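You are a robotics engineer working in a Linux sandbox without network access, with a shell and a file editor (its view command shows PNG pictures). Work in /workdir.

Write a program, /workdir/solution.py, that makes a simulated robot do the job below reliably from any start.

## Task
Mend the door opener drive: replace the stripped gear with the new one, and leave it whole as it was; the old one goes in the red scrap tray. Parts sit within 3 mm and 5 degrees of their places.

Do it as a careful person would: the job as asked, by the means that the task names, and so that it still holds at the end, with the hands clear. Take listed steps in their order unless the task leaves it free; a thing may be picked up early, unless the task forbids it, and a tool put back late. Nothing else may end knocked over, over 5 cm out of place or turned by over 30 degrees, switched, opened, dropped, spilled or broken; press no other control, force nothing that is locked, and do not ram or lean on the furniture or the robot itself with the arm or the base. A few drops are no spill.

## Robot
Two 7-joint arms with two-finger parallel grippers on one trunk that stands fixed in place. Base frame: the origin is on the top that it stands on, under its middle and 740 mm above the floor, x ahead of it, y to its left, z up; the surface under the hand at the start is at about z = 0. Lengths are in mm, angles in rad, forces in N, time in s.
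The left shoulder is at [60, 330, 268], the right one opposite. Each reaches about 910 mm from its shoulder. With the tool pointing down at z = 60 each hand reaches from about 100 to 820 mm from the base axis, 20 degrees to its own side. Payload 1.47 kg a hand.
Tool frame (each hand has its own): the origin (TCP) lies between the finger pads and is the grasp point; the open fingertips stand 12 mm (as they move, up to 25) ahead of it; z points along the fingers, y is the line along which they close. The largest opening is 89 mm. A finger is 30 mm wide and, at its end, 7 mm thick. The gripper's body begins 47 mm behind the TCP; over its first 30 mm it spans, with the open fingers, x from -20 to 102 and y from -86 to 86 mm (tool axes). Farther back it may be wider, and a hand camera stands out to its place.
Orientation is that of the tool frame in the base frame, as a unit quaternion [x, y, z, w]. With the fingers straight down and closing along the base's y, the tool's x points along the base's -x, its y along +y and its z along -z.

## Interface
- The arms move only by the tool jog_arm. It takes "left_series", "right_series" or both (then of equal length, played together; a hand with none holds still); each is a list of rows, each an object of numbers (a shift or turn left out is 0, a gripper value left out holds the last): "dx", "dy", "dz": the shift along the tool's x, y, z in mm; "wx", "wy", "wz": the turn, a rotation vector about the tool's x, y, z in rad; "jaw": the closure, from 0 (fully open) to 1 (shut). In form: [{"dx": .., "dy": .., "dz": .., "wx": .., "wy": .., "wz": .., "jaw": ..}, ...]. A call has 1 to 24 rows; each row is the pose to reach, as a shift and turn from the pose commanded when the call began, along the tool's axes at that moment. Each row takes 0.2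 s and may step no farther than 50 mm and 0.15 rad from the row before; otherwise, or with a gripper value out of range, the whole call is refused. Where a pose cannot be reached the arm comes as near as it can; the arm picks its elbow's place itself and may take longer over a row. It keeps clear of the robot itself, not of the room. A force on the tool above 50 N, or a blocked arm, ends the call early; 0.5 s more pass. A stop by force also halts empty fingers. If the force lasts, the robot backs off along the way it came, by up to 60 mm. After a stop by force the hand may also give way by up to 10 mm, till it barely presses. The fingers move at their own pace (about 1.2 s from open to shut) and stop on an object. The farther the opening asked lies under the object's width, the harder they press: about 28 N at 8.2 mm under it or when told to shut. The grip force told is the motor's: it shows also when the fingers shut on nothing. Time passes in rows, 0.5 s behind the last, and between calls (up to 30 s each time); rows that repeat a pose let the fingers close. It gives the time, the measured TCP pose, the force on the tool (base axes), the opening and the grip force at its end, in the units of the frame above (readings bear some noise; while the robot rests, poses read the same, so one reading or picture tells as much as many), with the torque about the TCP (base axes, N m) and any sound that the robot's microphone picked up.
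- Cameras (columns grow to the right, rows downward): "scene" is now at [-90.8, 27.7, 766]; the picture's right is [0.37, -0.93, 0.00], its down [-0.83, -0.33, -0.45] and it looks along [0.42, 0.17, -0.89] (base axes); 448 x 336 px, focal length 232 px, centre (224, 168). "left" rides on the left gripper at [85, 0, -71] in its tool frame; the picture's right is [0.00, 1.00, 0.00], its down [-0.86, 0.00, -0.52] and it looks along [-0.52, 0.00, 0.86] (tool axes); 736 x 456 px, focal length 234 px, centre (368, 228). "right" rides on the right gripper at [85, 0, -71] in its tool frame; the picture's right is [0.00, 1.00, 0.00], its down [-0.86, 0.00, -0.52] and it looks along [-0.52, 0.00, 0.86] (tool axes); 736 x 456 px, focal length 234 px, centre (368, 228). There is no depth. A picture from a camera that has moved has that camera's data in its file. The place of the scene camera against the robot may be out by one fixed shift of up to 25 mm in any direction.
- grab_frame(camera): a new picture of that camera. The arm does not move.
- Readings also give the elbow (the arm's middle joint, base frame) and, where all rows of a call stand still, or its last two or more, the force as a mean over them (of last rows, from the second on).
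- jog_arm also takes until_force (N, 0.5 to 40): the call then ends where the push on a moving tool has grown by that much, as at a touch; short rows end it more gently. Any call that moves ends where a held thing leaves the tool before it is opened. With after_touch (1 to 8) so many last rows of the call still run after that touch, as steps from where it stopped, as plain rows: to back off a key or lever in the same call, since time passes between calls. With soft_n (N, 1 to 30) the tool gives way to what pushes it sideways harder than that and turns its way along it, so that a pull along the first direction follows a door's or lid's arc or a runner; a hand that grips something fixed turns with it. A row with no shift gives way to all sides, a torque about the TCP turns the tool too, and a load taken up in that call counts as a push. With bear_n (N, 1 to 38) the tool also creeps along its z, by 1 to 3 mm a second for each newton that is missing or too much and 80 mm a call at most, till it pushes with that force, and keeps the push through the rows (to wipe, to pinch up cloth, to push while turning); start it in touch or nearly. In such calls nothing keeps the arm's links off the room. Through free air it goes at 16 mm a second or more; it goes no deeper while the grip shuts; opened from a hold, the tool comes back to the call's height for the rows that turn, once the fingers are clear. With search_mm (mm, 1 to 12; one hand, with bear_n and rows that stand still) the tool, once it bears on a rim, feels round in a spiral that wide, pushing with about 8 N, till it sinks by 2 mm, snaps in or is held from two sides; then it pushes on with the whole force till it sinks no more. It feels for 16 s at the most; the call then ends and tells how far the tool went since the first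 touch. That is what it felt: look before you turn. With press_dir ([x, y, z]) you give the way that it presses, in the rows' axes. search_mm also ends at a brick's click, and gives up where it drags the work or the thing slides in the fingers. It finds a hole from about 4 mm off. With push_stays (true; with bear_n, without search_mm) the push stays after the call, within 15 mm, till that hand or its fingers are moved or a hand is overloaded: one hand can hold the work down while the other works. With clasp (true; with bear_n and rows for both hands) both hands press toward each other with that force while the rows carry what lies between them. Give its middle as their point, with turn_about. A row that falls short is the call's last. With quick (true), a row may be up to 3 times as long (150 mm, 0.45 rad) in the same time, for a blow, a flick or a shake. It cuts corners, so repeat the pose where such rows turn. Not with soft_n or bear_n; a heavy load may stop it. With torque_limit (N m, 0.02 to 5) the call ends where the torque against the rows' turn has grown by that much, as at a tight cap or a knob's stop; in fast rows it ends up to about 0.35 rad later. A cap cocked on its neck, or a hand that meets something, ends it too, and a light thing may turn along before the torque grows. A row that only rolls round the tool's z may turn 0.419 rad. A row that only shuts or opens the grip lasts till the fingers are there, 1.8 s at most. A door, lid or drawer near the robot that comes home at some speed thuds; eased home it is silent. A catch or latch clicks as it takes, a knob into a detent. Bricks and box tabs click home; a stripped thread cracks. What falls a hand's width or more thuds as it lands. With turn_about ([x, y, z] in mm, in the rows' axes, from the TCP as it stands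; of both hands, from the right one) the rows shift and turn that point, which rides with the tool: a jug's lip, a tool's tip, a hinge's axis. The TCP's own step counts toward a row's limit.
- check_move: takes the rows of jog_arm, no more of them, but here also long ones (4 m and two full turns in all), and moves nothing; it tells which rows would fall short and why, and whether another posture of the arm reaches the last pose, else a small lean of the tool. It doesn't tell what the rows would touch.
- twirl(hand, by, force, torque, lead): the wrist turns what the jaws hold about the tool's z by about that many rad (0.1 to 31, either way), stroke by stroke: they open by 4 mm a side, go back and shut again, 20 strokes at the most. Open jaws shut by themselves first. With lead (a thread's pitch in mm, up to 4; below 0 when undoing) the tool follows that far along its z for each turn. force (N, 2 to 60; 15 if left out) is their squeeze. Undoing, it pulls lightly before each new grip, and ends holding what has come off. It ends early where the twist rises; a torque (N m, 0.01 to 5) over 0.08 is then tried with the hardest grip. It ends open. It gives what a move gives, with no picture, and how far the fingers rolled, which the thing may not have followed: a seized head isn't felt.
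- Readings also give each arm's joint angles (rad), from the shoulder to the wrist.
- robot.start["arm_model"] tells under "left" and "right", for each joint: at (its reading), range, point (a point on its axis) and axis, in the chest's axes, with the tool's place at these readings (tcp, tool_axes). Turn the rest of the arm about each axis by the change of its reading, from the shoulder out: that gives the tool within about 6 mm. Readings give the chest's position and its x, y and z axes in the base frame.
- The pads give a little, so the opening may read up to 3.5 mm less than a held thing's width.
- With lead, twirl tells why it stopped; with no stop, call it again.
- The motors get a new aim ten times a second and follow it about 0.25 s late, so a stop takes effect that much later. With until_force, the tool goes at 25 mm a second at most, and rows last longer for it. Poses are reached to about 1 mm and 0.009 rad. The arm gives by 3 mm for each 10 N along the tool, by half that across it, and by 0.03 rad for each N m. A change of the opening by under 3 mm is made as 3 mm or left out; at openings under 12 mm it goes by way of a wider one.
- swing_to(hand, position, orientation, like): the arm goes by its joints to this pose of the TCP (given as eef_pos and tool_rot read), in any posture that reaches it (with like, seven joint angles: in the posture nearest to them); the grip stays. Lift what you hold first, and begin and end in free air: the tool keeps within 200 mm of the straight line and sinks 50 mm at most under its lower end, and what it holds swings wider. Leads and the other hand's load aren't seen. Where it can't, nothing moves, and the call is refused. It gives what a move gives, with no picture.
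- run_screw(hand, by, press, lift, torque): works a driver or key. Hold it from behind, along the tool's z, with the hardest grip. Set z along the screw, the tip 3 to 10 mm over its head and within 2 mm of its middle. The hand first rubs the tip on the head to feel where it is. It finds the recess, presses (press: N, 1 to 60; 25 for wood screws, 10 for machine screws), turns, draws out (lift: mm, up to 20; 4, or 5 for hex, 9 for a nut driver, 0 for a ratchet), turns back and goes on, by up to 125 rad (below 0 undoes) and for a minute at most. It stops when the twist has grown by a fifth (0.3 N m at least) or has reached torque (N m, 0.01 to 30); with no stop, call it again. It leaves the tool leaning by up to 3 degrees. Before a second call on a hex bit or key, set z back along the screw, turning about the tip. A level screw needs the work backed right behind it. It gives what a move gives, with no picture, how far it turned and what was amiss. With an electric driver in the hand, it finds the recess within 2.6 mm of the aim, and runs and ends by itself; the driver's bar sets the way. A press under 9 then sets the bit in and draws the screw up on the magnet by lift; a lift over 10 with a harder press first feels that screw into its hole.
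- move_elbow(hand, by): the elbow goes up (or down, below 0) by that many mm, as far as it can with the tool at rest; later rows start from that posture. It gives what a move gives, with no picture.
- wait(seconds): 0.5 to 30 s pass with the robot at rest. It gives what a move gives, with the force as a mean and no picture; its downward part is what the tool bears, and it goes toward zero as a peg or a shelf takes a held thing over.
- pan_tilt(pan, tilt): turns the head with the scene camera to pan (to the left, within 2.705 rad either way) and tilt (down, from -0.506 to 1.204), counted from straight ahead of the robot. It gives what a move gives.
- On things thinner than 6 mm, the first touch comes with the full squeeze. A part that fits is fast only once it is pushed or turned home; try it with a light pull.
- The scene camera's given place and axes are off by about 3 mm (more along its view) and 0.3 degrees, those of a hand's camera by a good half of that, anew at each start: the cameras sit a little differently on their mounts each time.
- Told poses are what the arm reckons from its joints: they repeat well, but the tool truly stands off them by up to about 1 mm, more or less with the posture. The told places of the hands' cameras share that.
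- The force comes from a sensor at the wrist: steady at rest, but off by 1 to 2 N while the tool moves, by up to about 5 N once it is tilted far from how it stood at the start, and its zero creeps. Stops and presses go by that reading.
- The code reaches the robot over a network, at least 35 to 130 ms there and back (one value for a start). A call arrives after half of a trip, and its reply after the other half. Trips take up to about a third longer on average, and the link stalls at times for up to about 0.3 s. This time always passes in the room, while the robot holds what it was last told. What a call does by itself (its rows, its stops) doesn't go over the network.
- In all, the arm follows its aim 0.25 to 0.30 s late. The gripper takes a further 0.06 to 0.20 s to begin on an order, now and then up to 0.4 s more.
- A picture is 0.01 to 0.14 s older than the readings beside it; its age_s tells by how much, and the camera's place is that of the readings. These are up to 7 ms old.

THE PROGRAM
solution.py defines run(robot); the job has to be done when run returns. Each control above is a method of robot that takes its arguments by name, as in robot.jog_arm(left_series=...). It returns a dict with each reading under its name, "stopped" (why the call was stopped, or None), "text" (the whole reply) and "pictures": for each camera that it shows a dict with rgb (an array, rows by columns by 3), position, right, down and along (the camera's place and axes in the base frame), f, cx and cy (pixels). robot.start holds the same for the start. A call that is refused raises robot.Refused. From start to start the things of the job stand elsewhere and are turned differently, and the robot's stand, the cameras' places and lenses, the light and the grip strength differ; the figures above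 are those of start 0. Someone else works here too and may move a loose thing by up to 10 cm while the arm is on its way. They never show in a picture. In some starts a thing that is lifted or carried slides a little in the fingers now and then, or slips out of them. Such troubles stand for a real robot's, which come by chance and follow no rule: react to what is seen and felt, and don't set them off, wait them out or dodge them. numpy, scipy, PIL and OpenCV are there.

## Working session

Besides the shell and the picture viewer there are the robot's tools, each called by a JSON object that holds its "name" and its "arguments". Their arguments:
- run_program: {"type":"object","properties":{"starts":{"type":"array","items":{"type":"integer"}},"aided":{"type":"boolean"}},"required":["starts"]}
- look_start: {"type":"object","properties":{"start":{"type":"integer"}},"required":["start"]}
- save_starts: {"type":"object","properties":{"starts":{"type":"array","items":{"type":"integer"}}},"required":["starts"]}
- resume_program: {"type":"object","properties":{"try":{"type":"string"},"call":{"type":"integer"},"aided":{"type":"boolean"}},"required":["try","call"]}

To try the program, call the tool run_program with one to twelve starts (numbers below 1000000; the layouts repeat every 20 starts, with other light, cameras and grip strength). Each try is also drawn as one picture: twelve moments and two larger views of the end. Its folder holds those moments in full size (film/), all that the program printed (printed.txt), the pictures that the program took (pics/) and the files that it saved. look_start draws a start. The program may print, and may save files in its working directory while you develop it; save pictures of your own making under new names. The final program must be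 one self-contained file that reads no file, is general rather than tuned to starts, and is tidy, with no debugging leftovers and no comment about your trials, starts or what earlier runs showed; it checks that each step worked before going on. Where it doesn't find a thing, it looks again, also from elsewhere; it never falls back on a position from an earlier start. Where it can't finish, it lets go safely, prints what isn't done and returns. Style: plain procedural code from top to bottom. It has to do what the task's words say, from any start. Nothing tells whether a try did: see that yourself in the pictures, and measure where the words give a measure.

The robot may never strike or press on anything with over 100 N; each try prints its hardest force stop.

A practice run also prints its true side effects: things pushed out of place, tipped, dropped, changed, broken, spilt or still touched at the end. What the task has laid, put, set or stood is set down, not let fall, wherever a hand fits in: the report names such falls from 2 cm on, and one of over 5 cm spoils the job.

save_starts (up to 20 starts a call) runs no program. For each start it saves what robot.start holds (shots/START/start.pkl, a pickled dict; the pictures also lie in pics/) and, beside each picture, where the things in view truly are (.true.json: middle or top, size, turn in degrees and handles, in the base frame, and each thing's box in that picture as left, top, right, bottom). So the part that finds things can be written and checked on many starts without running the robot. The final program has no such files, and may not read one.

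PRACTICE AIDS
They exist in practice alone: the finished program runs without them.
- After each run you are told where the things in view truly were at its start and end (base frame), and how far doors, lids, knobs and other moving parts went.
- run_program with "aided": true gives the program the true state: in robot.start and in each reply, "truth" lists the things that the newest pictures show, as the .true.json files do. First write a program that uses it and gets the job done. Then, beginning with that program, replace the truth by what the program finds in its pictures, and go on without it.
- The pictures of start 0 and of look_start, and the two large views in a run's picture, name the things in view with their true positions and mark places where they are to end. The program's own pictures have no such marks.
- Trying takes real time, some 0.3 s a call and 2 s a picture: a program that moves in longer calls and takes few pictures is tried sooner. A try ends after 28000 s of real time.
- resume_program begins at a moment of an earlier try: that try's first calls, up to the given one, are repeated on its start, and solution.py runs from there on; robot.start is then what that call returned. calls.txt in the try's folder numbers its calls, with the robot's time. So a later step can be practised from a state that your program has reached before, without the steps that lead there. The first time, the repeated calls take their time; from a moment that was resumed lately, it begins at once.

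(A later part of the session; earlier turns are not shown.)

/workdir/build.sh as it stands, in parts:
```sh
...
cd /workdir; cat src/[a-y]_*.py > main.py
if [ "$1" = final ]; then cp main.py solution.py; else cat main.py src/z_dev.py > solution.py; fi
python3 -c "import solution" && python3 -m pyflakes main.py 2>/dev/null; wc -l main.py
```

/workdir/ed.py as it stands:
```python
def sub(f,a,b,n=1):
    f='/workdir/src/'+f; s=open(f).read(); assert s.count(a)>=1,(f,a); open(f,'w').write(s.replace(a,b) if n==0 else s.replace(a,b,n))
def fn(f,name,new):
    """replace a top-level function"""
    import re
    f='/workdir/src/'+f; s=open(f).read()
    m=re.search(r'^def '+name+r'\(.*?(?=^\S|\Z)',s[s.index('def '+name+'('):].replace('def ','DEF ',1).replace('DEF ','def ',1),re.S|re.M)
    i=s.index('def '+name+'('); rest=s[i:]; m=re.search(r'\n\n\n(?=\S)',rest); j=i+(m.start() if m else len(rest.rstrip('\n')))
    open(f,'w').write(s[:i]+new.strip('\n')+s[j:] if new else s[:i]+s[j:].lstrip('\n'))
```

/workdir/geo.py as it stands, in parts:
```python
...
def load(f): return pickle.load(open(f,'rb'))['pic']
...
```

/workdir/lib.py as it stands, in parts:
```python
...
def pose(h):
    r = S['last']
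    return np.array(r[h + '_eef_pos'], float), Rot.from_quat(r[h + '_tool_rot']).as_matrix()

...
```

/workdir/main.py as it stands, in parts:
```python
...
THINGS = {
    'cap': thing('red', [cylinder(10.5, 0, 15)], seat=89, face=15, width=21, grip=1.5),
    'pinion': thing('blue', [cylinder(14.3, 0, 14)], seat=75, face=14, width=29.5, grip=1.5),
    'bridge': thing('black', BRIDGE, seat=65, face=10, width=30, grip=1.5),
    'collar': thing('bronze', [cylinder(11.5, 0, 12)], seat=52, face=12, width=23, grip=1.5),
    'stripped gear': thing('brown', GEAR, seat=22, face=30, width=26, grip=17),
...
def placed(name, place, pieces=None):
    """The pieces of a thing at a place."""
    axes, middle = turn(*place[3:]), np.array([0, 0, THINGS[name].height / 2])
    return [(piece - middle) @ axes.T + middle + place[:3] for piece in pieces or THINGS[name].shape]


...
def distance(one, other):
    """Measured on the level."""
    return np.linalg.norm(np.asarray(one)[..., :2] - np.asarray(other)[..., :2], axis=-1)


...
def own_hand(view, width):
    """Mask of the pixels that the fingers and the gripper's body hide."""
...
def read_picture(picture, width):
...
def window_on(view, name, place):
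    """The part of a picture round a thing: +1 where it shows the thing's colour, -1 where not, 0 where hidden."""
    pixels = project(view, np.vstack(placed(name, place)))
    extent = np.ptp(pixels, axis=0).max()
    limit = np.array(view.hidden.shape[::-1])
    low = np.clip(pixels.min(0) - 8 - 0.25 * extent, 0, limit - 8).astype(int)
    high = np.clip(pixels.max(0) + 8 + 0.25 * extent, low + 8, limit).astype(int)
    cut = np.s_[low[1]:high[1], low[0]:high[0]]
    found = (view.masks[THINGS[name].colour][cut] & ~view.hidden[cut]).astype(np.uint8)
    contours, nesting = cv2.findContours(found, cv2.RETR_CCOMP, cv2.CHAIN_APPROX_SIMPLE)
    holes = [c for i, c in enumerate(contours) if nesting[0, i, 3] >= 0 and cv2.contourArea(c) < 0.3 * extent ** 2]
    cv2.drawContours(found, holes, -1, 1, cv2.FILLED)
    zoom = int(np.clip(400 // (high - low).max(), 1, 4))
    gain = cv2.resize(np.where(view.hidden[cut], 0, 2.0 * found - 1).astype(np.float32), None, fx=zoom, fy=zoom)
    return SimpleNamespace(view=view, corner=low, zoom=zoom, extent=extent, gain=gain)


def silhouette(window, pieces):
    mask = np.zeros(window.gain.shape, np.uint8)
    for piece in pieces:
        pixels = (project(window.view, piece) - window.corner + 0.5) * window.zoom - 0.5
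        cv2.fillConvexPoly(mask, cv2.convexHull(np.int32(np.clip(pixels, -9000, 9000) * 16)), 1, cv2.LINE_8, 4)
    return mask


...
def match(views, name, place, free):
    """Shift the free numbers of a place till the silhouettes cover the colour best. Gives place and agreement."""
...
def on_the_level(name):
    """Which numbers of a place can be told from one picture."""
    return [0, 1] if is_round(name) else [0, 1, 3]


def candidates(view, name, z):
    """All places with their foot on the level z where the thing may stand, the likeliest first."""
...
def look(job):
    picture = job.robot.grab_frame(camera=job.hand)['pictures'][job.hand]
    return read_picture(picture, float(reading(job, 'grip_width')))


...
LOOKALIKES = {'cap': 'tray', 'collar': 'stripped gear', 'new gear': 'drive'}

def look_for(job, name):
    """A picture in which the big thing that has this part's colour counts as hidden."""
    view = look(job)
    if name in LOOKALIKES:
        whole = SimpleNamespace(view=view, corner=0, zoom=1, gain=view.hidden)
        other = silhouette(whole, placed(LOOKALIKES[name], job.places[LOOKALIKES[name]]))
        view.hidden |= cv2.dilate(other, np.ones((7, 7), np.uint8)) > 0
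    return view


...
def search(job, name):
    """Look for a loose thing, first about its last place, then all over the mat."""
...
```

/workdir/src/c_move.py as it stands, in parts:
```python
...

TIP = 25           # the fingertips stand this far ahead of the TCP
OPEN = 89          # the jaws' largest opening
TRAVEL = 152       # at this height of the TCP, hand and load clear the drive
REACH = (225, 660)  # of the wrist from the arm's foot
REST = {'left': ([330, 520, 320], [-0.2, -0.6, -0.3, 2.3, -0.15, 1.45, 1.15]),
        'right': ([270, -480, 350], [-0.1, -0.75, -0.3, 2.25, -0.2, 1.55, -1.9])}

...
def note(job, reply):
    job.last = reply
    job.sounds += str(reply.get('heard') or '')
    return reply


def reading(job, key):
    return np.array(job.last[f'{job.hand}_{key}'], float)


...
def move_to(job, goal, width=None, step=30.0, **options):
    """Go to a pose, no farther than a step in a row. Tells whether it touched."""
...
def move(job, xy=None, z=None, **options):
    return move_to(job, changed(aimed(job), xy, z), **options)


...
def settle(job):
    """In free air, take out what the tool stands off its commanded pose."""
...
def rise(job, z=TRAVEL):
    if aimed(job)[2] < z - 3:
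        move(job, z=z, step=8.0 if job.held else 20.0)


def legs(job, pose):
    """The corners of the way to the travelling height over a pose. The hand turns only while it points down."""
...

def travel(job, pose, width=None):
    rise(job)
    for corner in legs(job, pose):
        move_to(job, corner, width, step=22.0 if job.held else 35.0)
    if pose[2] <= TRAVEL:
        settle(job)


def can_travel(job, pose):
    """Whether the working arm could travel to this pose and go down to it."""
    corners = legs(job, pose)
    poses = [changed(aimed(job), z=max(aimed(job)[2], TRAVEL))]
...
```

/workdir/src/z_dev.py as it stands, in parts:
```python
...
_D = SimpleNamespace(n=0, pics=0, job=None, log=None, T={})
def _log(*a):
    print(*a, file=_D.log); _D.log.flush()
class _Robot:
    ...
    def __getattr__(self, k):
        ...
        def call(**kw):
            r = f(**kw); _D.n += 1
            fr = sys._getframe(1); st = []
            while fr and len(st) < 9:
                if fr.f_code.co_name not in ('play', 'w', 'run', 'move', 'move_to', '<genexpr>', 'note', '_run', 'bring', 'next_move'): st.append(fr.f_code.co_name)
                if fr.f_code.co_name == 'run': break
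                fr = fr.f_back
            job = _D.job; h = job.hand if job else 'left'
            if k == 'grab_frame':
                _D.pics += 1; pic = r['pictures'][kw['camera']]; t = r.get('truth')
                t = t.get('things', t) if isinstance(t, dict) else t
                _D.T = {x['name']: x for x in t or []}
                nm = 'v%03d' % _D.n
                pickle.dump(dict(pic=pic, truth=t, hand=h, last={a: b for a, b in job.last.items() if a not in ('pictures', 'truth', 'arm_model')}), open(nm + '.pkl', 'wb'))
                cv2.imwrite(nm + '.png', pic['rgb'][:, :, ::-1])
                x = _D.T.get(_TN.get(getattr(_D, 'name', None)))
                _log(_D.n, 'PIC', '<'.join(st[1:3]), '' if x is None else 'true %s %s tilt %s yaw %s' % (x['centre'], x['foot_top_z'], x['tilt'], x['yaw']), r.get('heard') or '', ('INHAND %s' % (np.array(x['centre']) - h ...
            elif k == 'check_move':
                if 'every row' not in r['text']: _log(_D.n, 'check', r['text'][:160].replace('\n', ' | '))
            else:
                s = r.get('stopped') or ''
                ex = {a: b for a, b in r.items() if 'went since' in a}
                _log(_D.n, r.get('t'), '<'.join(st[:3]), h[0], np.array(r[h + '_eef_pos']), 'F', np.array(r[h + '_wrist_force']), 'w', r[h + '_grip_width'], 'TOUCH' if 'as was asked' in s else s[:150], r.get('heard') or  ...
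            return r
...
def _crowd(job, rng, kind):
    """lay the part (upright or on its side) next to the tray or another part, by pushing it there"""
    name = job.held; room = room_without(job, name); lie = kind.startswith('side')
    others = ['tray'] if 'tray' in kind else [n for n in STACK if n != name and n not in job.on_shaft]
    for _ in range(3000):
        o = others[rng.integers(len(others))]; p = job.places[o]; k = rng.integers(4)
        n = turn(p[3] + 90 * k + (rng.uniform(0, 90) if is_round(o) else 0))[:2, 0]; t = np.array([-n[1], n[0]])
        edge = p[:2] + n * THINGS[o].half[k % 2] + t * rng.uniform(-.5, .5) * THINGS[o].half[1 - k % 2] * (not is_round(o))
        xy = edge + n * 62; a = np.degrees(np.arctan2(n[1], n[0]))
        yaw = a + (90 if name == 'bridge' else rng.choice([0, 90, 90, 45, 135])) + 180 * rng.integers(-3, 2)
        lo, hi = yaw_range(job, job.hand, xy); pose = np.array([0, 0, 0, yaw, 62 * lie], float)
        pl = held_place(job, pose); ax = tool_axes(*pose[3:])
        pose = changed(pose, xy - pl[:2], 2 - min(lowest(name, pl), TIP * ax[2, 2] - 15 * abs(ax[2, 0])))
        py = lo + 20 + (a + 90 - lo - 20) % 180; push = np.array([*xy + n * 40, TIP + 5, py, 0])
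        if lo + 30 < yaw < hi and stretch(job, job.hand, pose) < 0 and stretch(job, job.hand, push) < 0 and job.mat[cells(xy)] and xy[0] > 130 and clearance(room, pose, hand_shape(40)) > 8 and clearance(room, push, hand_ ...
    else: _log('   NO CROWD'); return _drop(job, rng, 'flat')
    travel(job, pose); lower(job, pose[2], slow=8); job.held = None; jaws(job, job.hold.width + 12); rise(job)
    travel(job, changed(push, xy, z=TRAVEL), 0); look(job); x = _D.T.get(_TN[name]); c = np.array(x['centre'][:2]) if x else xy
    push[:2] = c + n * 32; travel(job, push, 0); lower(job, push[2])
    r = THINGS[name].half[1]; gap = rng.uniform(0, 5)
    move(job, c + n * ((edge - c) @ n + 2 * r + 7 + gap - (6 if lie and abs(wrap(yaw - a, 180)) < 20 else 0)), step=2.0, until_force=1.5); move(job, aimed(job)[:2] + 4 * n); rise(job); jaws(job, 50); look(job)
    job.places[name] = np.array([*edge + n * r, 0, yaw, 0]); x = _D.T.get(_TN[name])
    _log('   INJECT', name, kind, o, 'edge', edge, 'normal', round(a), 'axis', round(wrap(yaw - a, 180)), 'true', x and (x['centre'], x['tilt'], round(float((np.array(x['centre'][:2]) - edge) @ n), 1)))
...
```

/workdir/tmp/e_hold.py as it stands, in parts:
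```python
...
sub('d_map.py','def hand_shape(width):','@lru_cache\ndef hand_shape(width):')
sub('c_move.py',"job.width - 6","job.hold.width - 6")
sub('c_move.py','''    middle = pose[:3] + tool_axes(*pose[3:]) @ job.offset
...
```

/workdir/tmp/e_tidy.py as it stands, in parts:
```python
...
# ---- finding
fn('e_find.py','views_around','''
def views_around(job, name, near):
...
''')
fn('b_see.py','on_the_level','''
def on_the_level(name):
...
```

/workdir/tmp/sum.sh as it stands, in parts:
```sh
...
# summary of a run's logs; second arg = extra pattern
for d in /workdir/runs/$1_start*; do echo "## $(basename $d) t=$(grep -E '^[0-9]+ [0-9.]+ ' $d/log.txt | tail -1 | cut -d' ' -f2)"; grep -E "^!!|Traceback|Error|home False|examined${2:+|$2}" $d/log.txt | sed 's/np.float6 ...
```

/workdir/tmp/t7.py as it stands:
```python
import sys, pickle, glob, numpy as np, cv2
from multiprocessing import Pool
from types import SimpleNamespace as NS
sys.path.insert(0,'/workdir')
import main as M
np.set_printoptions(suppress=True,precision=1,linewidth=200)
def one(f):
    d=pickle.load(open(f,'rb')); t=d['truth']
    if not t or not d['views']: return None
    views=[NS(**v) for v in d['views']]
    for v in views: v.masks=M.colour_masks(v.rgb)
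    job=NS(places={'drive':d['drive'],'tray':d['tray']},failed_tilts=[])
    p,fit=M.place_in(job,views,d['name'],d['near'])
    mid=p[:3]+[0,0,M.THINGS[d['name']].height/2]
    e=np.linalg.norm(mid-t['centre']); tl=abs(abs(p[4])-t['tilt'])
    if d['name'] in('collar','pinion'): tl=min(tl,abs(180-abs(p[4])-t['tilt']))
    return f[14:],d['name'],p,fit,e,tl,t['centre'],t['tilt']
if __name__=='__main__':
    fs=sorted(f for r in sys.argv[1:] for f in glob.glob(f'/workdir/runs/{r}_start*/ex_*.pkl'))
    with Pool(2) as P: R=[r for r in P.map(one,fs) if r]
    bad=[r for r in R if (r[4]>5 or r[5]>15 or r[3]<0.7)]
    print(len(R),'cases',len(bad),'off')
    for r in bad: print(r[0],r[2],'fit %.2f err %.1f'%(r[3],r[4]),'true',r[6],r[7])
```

View /workdir/tmp/m.png

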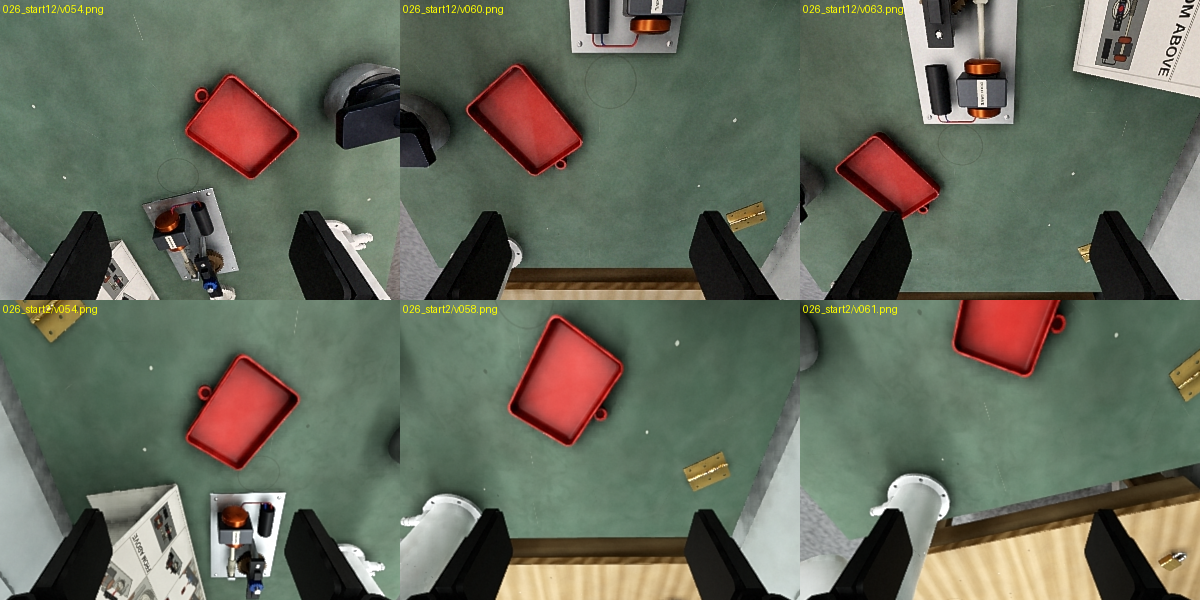

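```bash
cd /workdir; cp main.py tmp/main_old.py; cat > tmp/e_l.py <<'E'
import sys; sys.path.insert(0,'/workdir')
from ed import sub, fn
fn('e_find.py','look_for','''
def hide(view, name, place):
    """Count a thing's pixels in a picture as hidden."""
    seen, fit = match([view], name, place, on_the_level(name))
    if fit > 0.8 and distance(seen, place) < 15:
        place = seen
    whole = SimpleNamespace(view=view, corner=0, zoom=1, gain=view.hidden)
    view.hidden |= cv2.dilate(silhouette(whole, placed(name, place)), np.ones((5, 5), np.uint8)) > 0


def look_for(job, name):
    """A picture in which the big thing that has this part's colour counts as hidden."""
    view = look(job)
    if name in LOOKALIKES:
        hide(view, LOOKALIKES[name], job.places[LOOKALIKES[name]])
    return view
''')
sub('b_see.py',"found = (view.masks[THINGS[name].colour][cut] & ~view.hidden[cut]).astype(np.uint8)","found = view.masks[THINGS[name].colour][cut].astype(np.uint8)")
E
python3 tmp/e_l.py; ./build.sh; python3 - <<'E'
s=open('/workdir/tmp/t7.py').read()
s=s.replace("    job=NS(","    for v in views:\n        if d['name']=='cap': v.hidden=M.own_hand(v,88.8); M.hide(v,'tray',d['tray'])\n    job=NS(")
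open('/workdir/tmp/t7.py','w').write(s)
E
time python3 tmp/t7.py 026 | cut -c1-150; cat > tmp/s5.py <<'E'
import sys,glob,re,pickle,numpy as np,time
sys.path.insert(0,'/workdir'); import main as M
np.set_printoptions(precision=1,suppress=True)
for s in (0,2,12):
    d=f'runs/026_start{s}/'; L=open(d+'log.txt').read()
    tray=np.array(re.search(r"'tray': array\(\[(.*?)\]",L).group(1).split(','),float)
    for n in re.findall(r'(\d+) PIC look_for<search',L)[:5]:
        p=pickle.load(open(d+'v%03d.pkl'%int(n),'rb')); v=M.read_picture(p['pic'],88.8); t=time.time(); M.hide(v,'tray',tray); t=time.time()-t
        print(s,n,'%.2fs'%t,[(pl[:2],round(f,2)) for pl,f in M.candidates(v,'cap',0)[:2]])
E
python3 tmp/s5.py | sed 's/np.float64//g; s/array//g'
```

```text
1211 main.py
44 cases 17 off
026_start0/ex_cap_068.pkl [360.   76.7  12.9 -81.7 120.4] fit 0.26 err 145.8 true [320.0, -63.0, 8.0] 180
026_start0/ex_cap_088.pkl [ 319.8  -64.3    3.  -107.    90. ] fit 0.88 err 2.8 true [320.0, -63.0, 8.0] 180
026_start0/ex_cap_123.pkl [ 319.9  -64.3    3.  -111.3   90. ] fit 0.88 err 2.8 true [320.0, -63.0, 8.0] 180
026_start0/ex_cap_180.pkl [ 319.7  -64.2    3.  -110.    90. ] fit 0.88 err 2.8 true [320.0, -63.0, 8.0] 180
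026_start0/ex_cap_198.pkl [319.3 -64.6   3.   49.1  90. ] fit 0.91 err 3.0 true [320.0, -63.0, 8.0] 180
026_start0/ex_cap_223.pkl [ 319.7  -64.1    3.  -111.3   90. ] fit 0.90 err 2.8 true [320.0, -63.0, 8.0] 180
026_start0/ex_cap_285.pkl [ 319.8  -64.4    3.  -113.1   90. ] fit 0.90 err 2.9 true [320.0, -63.0, 8.0] 180
026_start0/ex_cap_322.pkl [ 319.7  -64.2    3.  -112.8   90. ] fit 0.91 err 2.8 true [320.0, -63.0, 8.0] 180
026_start2/ex_cap_102.pkl [ 382.2  -98.2    3.  -113.    90. ] fit 0.88 err 2.8 true [382.0, -97.0, 8.0] 180
026_start2/ex_cap_120.pkl [255.6 130.1   7.  -34.4  90. ] fit 0.23 err 260.0 true [382.0, -97.0, 8.0] 180
026_start2/ex_cap_167.pkl [ 382.4  -97.9    3.  -112.    90. ] fit 0.91 err 2.7 true [382.0, -97.0, 8.0] 180
026_start2/ex_cap_185.pkl [260.9 127.3  12.8 -85.2 117.4] fit 0.24 err 255.2 true [382.0, -97.0, 8.0] 180
026_start3/ex_collar_371.pkl [ 699.8 -199.2    5.5  -65.8   90. ] fit 0.46 err 465.0 true [246.0, -98.0, 12.0] 90
026_start3/ex_collar_381.pkl [426.8 317.    9.5   4.2  90. ] fit 0.67 err 452.7 true [246.0, -98.0, 12.0] 90
026_start3/ex_collar_404.pkl [ 698.7 -199.     5.5  115.4   90. ] fit 0.40 err 463.8 true [246.0, -98.0, 12.0] 90
026_start3/ex_collar_420.pkl [424.1 140.8  44.2  61.3 129.4] fit 0.56 err 300.3 true [246.0, -98.0, 12.0] 90
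026_start3/ex_collar_428.pkl [417.4 163.4  -6.9  64.  135.9] fit 0.61 err 312.9 true [246.0, -98.0, 12.0] 90
0 54 0.02s [(([319.5, -62.9]), (0.89)), (([359.5,  84.9]), (0.42))]
0 72 0.01s [(([320.9, -66.5]), (0.9))]
0 109 0.01s [(([322.6, -64.9]), (0.83))]
0 142 0.01s [(([321.8, -67.2]), (0.9))]
0 145 0.01s [(([318.7, -69.2]), (0.72)), (([691.2, 279. ]), (0.67))]
2 54 0.02s [(([382.1, -94.3]), (0.93)), (([252.4, 146.6]), (0.3))]
2 58 0.01s [(([ 384.7, -101.6]), (0.94))]
2 61 0.01s [(([ 383.8, -100.2]), (0.88))]
2 64 0.02s [(([ 384.9, -104.1]), (0.54)), (([714.1, 171.5]), (0.27))]
2 67 0.01s [(([505.8, 332.4]), (0.76))]
12 54 0.02s [(([239.2, -72.5]), (0.88)), (([617.6, 585.1]), (0.32))]
12 60 0.02s [(([240.6, -76.2]), (0.77))]
12 63 0.01s [(([238.8, -78.6]), (0.6)), (([792.6, 268.5]), (0.29))]
12 66 0.01s [(([684.1, 442.9]), (0.63)), (([852. , 177.6]), (0.3))]
12 69 0.01s [(([654.1, 397.2]), (0.62)), (([577.9, 451.8]), (0.53))]
real	0m11.363s
user	0m20.104s
sys	0m0.250s
```

```bash
cd /workdir; f(){ sed 's/np.float64//g; s/array//g' | tr -s ' ' | cut -c1-200; }; grep -E "^(33[2-9]|34[0-3]|45[2-9]) " runs/026_start3/log.txt | f;  python3 - <<'E'
import pickle,glob,numpy as np
for f in sorted(glob.glob('runs/026_start3/v4[45]*.pkl'))[-4:]:
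    d=pickle.load(open(f,'rb')); print(f[-8:],d['last']['left_joint angles'],d['last']['left_eef_pos'],d['last']['left_elbow'])
E
ls runs/026_start3/film
```

```text
332 593.0 jaws<_crowd<_drop l [ 236. -109.1 26.8] F [ 1.1 -0.5 -0.8] w 34.6 
333 595.1 rise<_crowd<_drop l [ 235.9 -109.3 151.5] F [ 0.9 -0.3 -0.9] w 34.6 
334 596.5 travel<_crowd<_drop l [ 236.2 -109.4 151.6] F [ 0.8 -0.8 -1. ] w 0.0 
335 PIC _peek 
336 598.5 jaws<recover l [ 236.4 -109. 151.4] F [ 0.9 -0.7 -1. ] w 30.8 
337 602.3 travel<take_off_shaft l [ 236.3 -110. 152.2] F [-0.6 -0.4 -0.6] w 40.9 
338 605.8 travel<take_off_shaft l [380.2 299.8 151.6] F [-0.9 -0.8 -0.6] w 40.9 
339 609.8 lower<grasp<take_off_shaft l [380.9 299.5 84.2] F [-1.1 -0.6 -0.6] w 40.9 
340 611.3 lower<grasp<take_off_shaft l [380.8 299.5 78.1] F [-1. -0.3 -0.4] w 40.9 
341 612.7 jaws<grasp<take_off_shaft l [380. 299.6 78.1] F [-3.3 -0.1 -0.6] w 12.9 
342 614.6 jaws<grasp<take_off_shaft l [380. 299.5 78.1] F [-1. -0.3 -0.7] w 40.2 
343 PIC _peek 
452 780.0 travel<pick_up l [256. -96.2 152.7] F [ 0.6 -0.6 -0.3] w 40.9 
453 PIC look_for<look_again true [246.0, -98.0, 12.0] [-5.0, 28.0] tilt 90 yaw -76.0 
454 781.0 pick_up l [253.8 -96.6 152.2] F [ 0.7 -0.7 -0.6] w 40.9 
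455 786.5 lower<pick_up l [255.2 -98. 59.8] F [ 0.5 -0.5 0. ] w 40.9 
456 PIC look_for<look_again true [246.0, -98.0, 12.0] [-5.0, 28.0] tilt 90 yaw -76.0 
457 787.5 pick_up l [255.3 -98. 59.5] F [ 0.5 -0.6 -0.2] w 40.9 
458 789.3 settle<grasp<pick_up l [256.4 -97.2 59. ] F [ 0.6 -0.7 0.1] w 40.9 stopped in row 1 (left hand): the arm was blocked (forearm on something outside); the commanded pose is now the measured on
459 PIC _peek true [246.0, -98.0, 12.0] [-5.0, 28.0] tilt 90 yaw -76.0 
v447.pkl [-0.045, 1.309, 1.639, 2.152, -1.319, 1.484, -0.96] [196.7, -108.7, 89.8] [344.0, 290.2, 347.0]
v453.pkl [-0.274, 1.74, 1.719, 1.82, -0.764, 1.531, -1.319] [256.0, -96.2, 152.7] [353.0, 358.0, 225.9]
v456.pkl [-0.29, 1.712, 1.494, 1.829, -0.785, 1.379, -1.487] [255.2, -98.0, 59.8] [352.1, 363.0, 222.9]
v459.pkl [-0.284, 1.662, 1.461, 1.827, -0.731, 1.351, -1.522] [256.4, -97.2, 59.0] [354.0, 362.1, 236.1]
00_0s.png
01_39s.png
02_77s.png
03_132s.png
04_192s.png
05_271s.png
06_378s.png
07_525s.png
08_691s.png
09_858s.png
10_1009s.png
11_1135s.png
```

```bash
cd /workdir; python3 - <<'E'
import pickle,glob,numpy as np
np.set_printoptions(precision=2,suppress=True,linewidth=200)
for d in sorted(glob.glob('runs/025_*')+glob.glob('runs/026_start1[67]')+glob.glob('runs/026_start3')):
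    R=[pickle.load(open(f,'rb')) for f in sorted(glob.glob(d+'/v*.pkl'))]
    z=np.array([r['last'][r['hand']+'_elbow'][2] for r in R]); r=R[z.argmin()]; h=r['hand']
    print(d[5:],'elbow z pct',np.percentile(z,[0,10,50]).round(),h,r['last'][h+'_elbow'],'tcp',r['last'][h+'_eef_pos'],r['last'][h+'_joint angles'][:4])
E
```

```text
025_start72 elbow z pct [499. 527. 547.] left [242.8, 288.9, 498.8] tcp [482.2, 41.9, 26.8] [0.077, 0.524, 0.536, 2.061]
025_start73 elbow z pct [478. 534. 547.] left [-151.1, 333.0, 478.1] tcp [182.1, 197.5, 152.5] [0.185, -0.909, 0.752, 2.805]
025_start74 elbow z pct [429. 482. 551.] left [196.9, 121.1, 429.0] tcp [221.2, -305.3, 152.1] [0.838, 0.871, 0.808, 1.21]
025_start75 elbow z pct [419. 518. 552.] left [205.0, 119.1, 418.9] tcp [249.2, -303.4, 151.3] [0.817, 0.911, 0.826, 1.148]
025_start76 elbow z pct [399. 508. 553.] left [-193.1, 244.0, 399.1] tcp [238.0, -15.3, 55.8] [-0.143, -1.047, 1.93, 2.803]
025_start77 elbow z pct [497. 524. 556.] left [-130.1, 340.0, 497.0] tcp [225.3, 130.3, 151.7] [0.223, -0.827, 0.654, 2.824]
025_start78 elbow z pct [454. 516. 546.] left [230.7, 172.0, 453.9] tcp [319.7, -240.6, 151.3] [0.578, 0.771, 0.827, 1.396]
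025_start79 elbow z pct [445. 463. 549.] right [1.1, -98.0, 445.0] tcp [212.3, 244.2, 70.6] [-1.155, -0.813, 2.276, 1.642]
025_start80 elbow z pct [496. 531. 554.] left [-131.1, 340.0, 496.0] tcp [225.4, 131.2, 151.9] [0.222, -0.833, 0.653, 2.827]
025_start81 elbow z pct [440. 490. 554.] left [186.0, 122.0, 439.9] tcp [196.2, -302.5, 151.1] [0.876, 0.824, 0.768, 1.272]
025_start82 elbow z pct [467. 482. 527.] left [-160.0, 307.0, 466.9] tcp [233.3, 473.3, 202.4] [-0.197, -1.0, -0.412, 2.806]
025_start83 elbow z pct [491. 496. 547.] left [234.9, 240.1, 491.1] tcp [445.2, -117.4, 152.8] [0.305, 0.578, 0.698, 1.613]
026_start16 elbow z pct [392. 442. 526.] left [58.9, 58.9, 391.9] tcp [358.2, -214.9, 26.8] [-1.412, -1.03, 2.21, 1.494]
026_start17 elbow z pct [345. 399. 499.] left [-79.9, 581.0, 345.1] tcp [345.1, 580.7, 90.0] [-2.26, 1.333, 1.723, 2.431]
026_start3 elbow z pct [223. 380. 530.] left [352.1, 363.0, 222.9] tcp [255.2, -98.0, 59.8] [-0.29, 1.712, 1.494, 1.829]
```

```bash
cd /workdir; cat > tmp/e_l.py <<'E'
import sys; sys.path.insert(0,'/workdir')
from ed import sub, fn
fn('c_move.py','travel','''
def travel(job, pose, width=None):
    """Go over the things to the travelling height above a pose. An elbow that has sunk on the way is raised."""
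    rise(job)
    for corner in legs(job, pose):
        move_to(job, corner, width, step=22.0 if job.held else 35.0)
    if reading(job, 'elbow')[2] < ELBOW[0]:
        note(job, job.robot.move_elbow(hand=job.hand, by=float(ELBOW[1] - reading(job, 'elbow')[2])))
    if pose[2] <= TRAVEL:
        settle(job)
''')
sub('c_move.py','''TIP = 25           # the fingertips stand this far ahead of the TCP
OPEN = 89          # the jaws' largest opening
TRAVEL = 152       # at this height of the TCP, hand and load clear the drive
REACH = (225, 660)  # of the wrist from the arm's foot
''','''TIP = 25            # the fingertips stand this far ahead of the TCP
OPEN = 89           # the jaws' largest opening
TRAVEL = 152        # at this height of the TCP, hand and load clear the drive
REACH = (225, 660)  # of the wrist from the arm's foot
ELBOW = (400, 520)  # its least and its usual height
''')
sub('z_dev.py',"_log(_D.n, r.get('t'), '<'.join(st[:3]),","_log(_D.n, r.get('t'), '<'.join(st[:3]) + (' ELBOW %s' % r[h + '_elbow'] if k == 'move_elbow' else ''),")
sub('z_dev.py',"move(job, c + n * ((edge - c) @ n + 2 * r + 7 + gap","move(job, c + n * ((edge - c) @ n + 2 * r + 11 + gap")
sub('z_dev.py',"pose = np.array([0, 0, 0, yaw, 62 * lie], float)","pose = np.array([0, 0, 0, yaw, (57 if name == 'cap' else 62) * lie], float)")
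E
python3 tmp/e_l.py; ./build.sh; python3 tmp/t7.py 015 016 017 019 020 | cut -c1-150
```

```text
1215 main.py
90 cases 4 off
015_start2/ex_cap_043.pkl [299.  317.4  40.1   0.    0. ] fit 0.67 err 2.5 true [298.0, 319.0, 46.0] 90
015_start6/ex_collar_130.pkl [382.7  -7.2   4.    0.    0. ] fit 0.52 err 51.2 true [375.0, 32.0, 42.0] 0
015_start8/ex_newgear_204.pkl [113.9 234.    4.8 395.3 144. ] fit 0.23 err 6.2 true [110.0, 234.0, 15.0] 0
017_start2/ex_cap_142.pkl [375.  616.    3.   -5.5  90. ] fit 0.90 err 2.5 true [375.0, 616.0, 8.0] 180
```

```bash
cd /workdir; echo "drop:cap:mat:sidetray drop:pinion:mat:sidetray drop:collar:mat:sidetray only:cap:pinion:bridge:collar" > mode.txt
```

```text
(no output)
```

{"name": "run_program", "arguments": {"starts": [0,2,12,3,13,9], "aided": true}}

```text
start 0: the program ran to its end; ended at 2127 s after 1390 calls; force stops 0; side effects: none; picture: runs/027_start0/film.png
truly, at the start (base frame, mm): new gear middle [361.0, 436.0, 15.0], turned 72.0 degrees; blue limit pinion middle [380.0, 250.0, 82.0], turned -90.0 degrees; bearing bridge middle [380.0, 250.0, 75.0], turned -90.0 degrees; red shaft cap middle [380.0, 250.0, 97.0], turned -90.0 degrees; stripped gear middle [380.0, 250.0, 37.0], turned -90.0 degrees; scrap tray top [261.0, -35.0, 4.0], turned -121.0 degrees; red scrap tray middle [261.0, -35.0, 13.0], turned -121.0 degrees; leaflet middle [641.0, 255.0, 133.0], turned -93.0 degrees
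truly, at the end (base frame, mm): new gear middle [361.0, 436.0, 15.0], turned 72.0 degrees; blue limit pinion middle [380.0, 250.0, 82.0], turned -69.0 degrees; bearing bridge middle [380.0, 250.0, 75.0], turned -90.0 degrees; red shaft cap middle [380.0, 250.0, 97.0], turned 112.0 degrees; stripped gear middle [380.0, 250.0, 37.0], turned -90.0 degrees; scrap tray top [238.0, -46.0, 4.0], turned -107.0 degrees; leaflet middle [641.0, 255.0, 133.0], turned -93.0 degrees; red scrap tray middle [238.0, -46.0, 13.0], turned -107.0 degrees
INJECTED drop
@96 the fingers met something over the cap
@147 the jaws missed the cap
@200 the fingers met something over the cap
@249 the fingers met something over the cap
@283 the fingers met something over the cap
@319 the fingers met something over the cap
@350 the cap is no longer where it was
@385 the fingers met something over the cap
@415 the cap is no longer where it was
@452 the fingers met something over the cap
@488 the fingers met something over the cap
@537 the fingers met something over the cap
@571 the fingers met something over the cap
@607 the fingers met something over the cap
@644 the fingers met something over the cap
@676 the cap is no longer where it was
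@764 the cap slipped out of the fingers
INJECTED drop
INJECTED drop
@1048 the fingers met something over the collar
@1117 the left arm did not get where it was sent: stopped in row 17 (left hand): the arm was blocked (arm near the robot's body); the commanded pose is now the measured one
@1199 the collar is no longer where it was
The drive is mended, and the stripped gear lies in the tray.

start 2: the program ran to its end; ended at 1181 s after 638 calls; force stops 0; side effects: none; picture: runs/027_start2/film.png
truly, at the start (base frame, mm): new gear middle [306.0, 555.0, 15.0], turned -43.0 degrees; blue limit pinion middle [280.0, 300.0, 82.0], turned -90.0 degrees; bearing bridge middle [280.0, 300.0, 75.0], turned -90.0 degrees; red shaft cap middle [280.0, 300.0, 97.0], turned -90.0 degrees; stripped gear middle [280.0, 300.0, 37.0], turned -90.0 degrees; scrap tray top [330.0, -58.0, 4.0], turned -124.0 degrees; leaflet middle [511.0, 302.0, 133.0], turned -83.0 degrees; red scrap tray middle [330.0, -58.0, 13.0], turned -124.0 degrees; ear defenders middle [550.0, 850.0, 41.0], turned -70.0 degrees
truly, at the end (base frame, mm): new gear middle [307.0, 558.0, 15.0], turned -42.0 degrees; blue limit pinion middle [280.0, 300.0, 82.0], turned -90.0 degrees; bearing bridge middle [280.0, 300.0, 75.0], turned -90.0 degrees; stripped gear middle [280.0, 300.0, 37.0], turned -90.0 degrees; scrap tray top [290.0, 430.0, 48.0], turned 122.0 degrees; red scrap tray middle [290.0, 434.0, 56.0], turned 122.0 degrees; leaflet middle [533.0, 286.0, 133.0], turned -88.0 degrees
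INJECTED drop
@108 the fingers met something over the cap
@163 the fingers met something over the cap
@208 the cap is no longer where it was
@258 the fingers met something over the cap
@355 there is no room on the mat for the cap
@450 there is no room on the mat for the cap
@541 Stopped: there is no room on the mat for the cap. Not done: cap to the mat, pinion to the mat, bridge to the mat, collar to the mat, stripped gear to the tray, new gear to the shaft, collar to the shaft, bridge to the shaft, pinion to the shaft, cap to the shaft
@633 there is no room on the mat for the cap

start 12: the program ran to its end; ended at 829 s after 545 calls; force stops 0; side effects: none; picture: runs/027_start12/film.png
truly, at the start (base frame, mm): new gear middle [336.0, 473.0, 15.0], turned -109.0 degrees; blue limit pinion middle [330.0, 300.0, 82.0], turned -90.0 degrees; bearing bridge middle [330.0, 300.0, 75.0], turned -90.0 degrees; red shaft cap middle [330.0, 300.0, 97.0], turned -90.0 degrees; stripped gear middle [330.0, 300.0, 37.0], turned -90.0 degrees; scrap tray top [197.0, -7.0, 4.0], turned -53.0 degrees; leaflet middle [614.0, 403.0, 133.0], turned -91.0 degrees; red scrap tray middle [197.0, -7.0, 13.0], turned -53.0 degrees
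truly, at the end (base frame, mm): new gear middle [336.0, 473.0, 15.0], turned -109.0 degrees; blue limit pinion middle [330.0, 300.0, 82.0], turned -90.0 degrees; bearing bridge middle [330.0, 300.0, 75.0], turned -90.0 degrees; stripped gear middle [330.0, 300.0, 37.0], turned -90.0 degrees; scrap tray top [200.0, 19.0, 4.0], turned -65.0 degrees
INJECTED drop
@82 the fingers met something over the cap
@132 the fingers met something over the cap
@183 the fingers met something over the cap
@219 the fingers met something over the cap
@253 the fingers met something over the cap
@304 the fingers met something over the cap
@357 the jaws missed the cap
@441 the cap could not be found
@455 the left arm did not get where it was sent: out of reach
@467 the cap could not be found
@544 Stopped: the cap could not be found. Not done: cap to the mat, pinion to the mat, bridge to the mat, collar to the mat, stripped gear to the tray, new gear to the shaft, collar to the shaft, bridge to the shaft, pinion to the shaft, cap to the shaft

start 3: the program ran to its end; ended at 1037 s after 620 calls; force stops 0; side effects: none; picture: runs/027_start3/film.png
truly, at the start (base frame, mm): new gear middle [338.0, 488.0, 15.0], turned -161.0 degrees; blue limit pinion middle [380.0, 300.0, 82.0], turned -90.0 degrees; bearing bridge middle [380.0, 300.0, 75.0], turned -90.0 degrees; red shaft cap middle [380.0, 300.0, 97.0], turned -90.0 degrees; stripped gear middle [380.0, 300.0, 37.0], turned -90.0 degrees; scrap tray top [434.0, -49.0, 4.0], turned -110.0 degrees; leaflet middle [595.0, 318.0, 133.0], turned -91.0 degrees; red scrap tray middle [434.0, -49.0, 13.0], turned -110.0 degrees
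truly, at the end (base frame, mm): new gear middle [338.0, 488.0, 15.0], turned -161.0 degrees; blue limit pinion middle [380.0, 300.0, 82.0], turned -68.0 degrees; bearing bridge middle [380.0, 300.0, 75.0], turned -90.0 degrees; red shaft cap middle [380.0, 300.0, 97.0], turned -13.0 degrees; stripped gear middle [380.0, 300.0, 37.0], turned -90.0 degrees; scrap tray top [434.0, -49.0, 4.0], turned -110.0 degrees; leaflet middle [595.0, 318.0, 133.0], turned -91.0 degrees; red scrap tray middle [434.0, -49.0, 13.0], turned -110.0 degrees
INJECTED drop
INJECTED drop
INJECTED drop
The drive is mended, and the stripped gear lies in the tray.

start 13: the program ran to its end; ended at 2210 s after 1365 calls; force stops 0; side effects: none; picture: runs/027_start13/film.png
truly, at the start (base frame, mm): new gear middle [182.0, 203.0, 15.0], turned 171.0 degrees; blue limit pinion middle [330.0, 200.0, 82.0], turned -90.0 degrees; bearing bridge middle [330.0, 200.0, 75.0], turned -90.0 degrees; red shaft cap middle [330.0, 200.0, 97.0], turned -90.0 degrees; stripped gear middle [330.0, 200.0, 37.0], turned -90.0 degrees; scrap tray top [169.0, 1.0, 4.0], turned -67.0 degrees; red scrap tray middle [169.0, 1.0, 13.0], turned -67.0 degrees; leaflet middle [589.0, 119.0, 133.0], turned -88.0 degrees
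truly, at the end (base frame, mm): 
INJECTED drop
INJECTED drop
INJECTED drop
@356 the jaws missed the cap
@385 the jaws missed the cap
@414 the jaws missed the cap
@462 the jaws missed the cap
@500 the jaws missed the cap
@539 the jaws missed the cap
@579 the left arm did not get where it was sent: out of reach
@618 the jaws missed the cap
@653 the jaws missed the cap
@688 the jaws missed the cap
@746 the cap went down beside the shaft
@802 the cap went down beside the shaft
@858 the cap went down beside the shaft
@921 the cap went down beside the shaft
@972 the jaws missed the cap
@1020 the jaws missed the cap
@1052 the jaws missed the cap
@1083 the jaws missed the cap
@1115 the jaws missed the cap
@1192 the jaws missed the cap
@1240 the jaws missed the cap
@1280 the cap slipped out of the fingers
@1363 Stopped: the cap could not be brought to the shaft. Not done: cap to the shaft

start 9: the program ran to its end; ended at 1434 s after 925 calls; force stops 0; side effects: none; picture: runs/027_start9/film.png
truly, at the start (base frame, mm): new gear middle [303.0, 529.0, 15.0], turned -7.0 degrees; blue limit pinion middle [330.0, 300.0, 82.0], turned -90.0 degrees; bearing bridge middle [330.0, 300.0, 75.0], turned -90.0 degrees; red shaft cap middle [330.0, 300.0, 97.0], turned -90.0 degrees; stripped gear middle [330.0, 300.0, 37.0], turned -90.0 degrees; scrap tray top [177.0, -9.0, 4.0], turned -76.0 degrees; leaflet middle [595.0, 320.0, 133.0], turned -92.0 degrees; red scrap tray middle [177.0, -9.0, 13.0], turned -76.0 degrees
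truly, at the end (base frame, mm): new gear middle [303.0, 529.0, 15.0], turned -7.0 degrees; blue limit pinion middle [330.0, 300.0, 82.0], turned -165.0 degrees; bearing bridge middle [330.0, 300.0, 75.0], turned -90.0 degrees; red shaft cap middle [330.0, 300.0, 97.0], turned 133.0 degrees; stripped gear middle [330.0, 300.0, 37.0], turned -90.0 degrees; scrap tray top [173.0, 12.0, 4.0], turned -75.0 degrees; leaflet middle [595.0, 320.0, 133.0], turned -92.0 degrees; red scrap tray middle [173.0, 12.0, 13.0], turned -75.0 degrees
INJECTED drop
@80 the fingers met something over the cap
@112 the fingers met something over the cap
@146 the fingers met something over the cap
@181 the fingers met something over the cap
@215 the fingers met something over the cap
@249 the cap is no longer where it was
@282 the fingers met something over the cap
@314 the fingers met something over the cap
@349 the fingers met something over the cap
@384 the fingers met something over the cap
@425 the fingers met something over the cap
@476 the fingers met something over the cap
INJECTED drop
INJECTED drop
The drive is mended, and the stripped gear lies in the tray.
```

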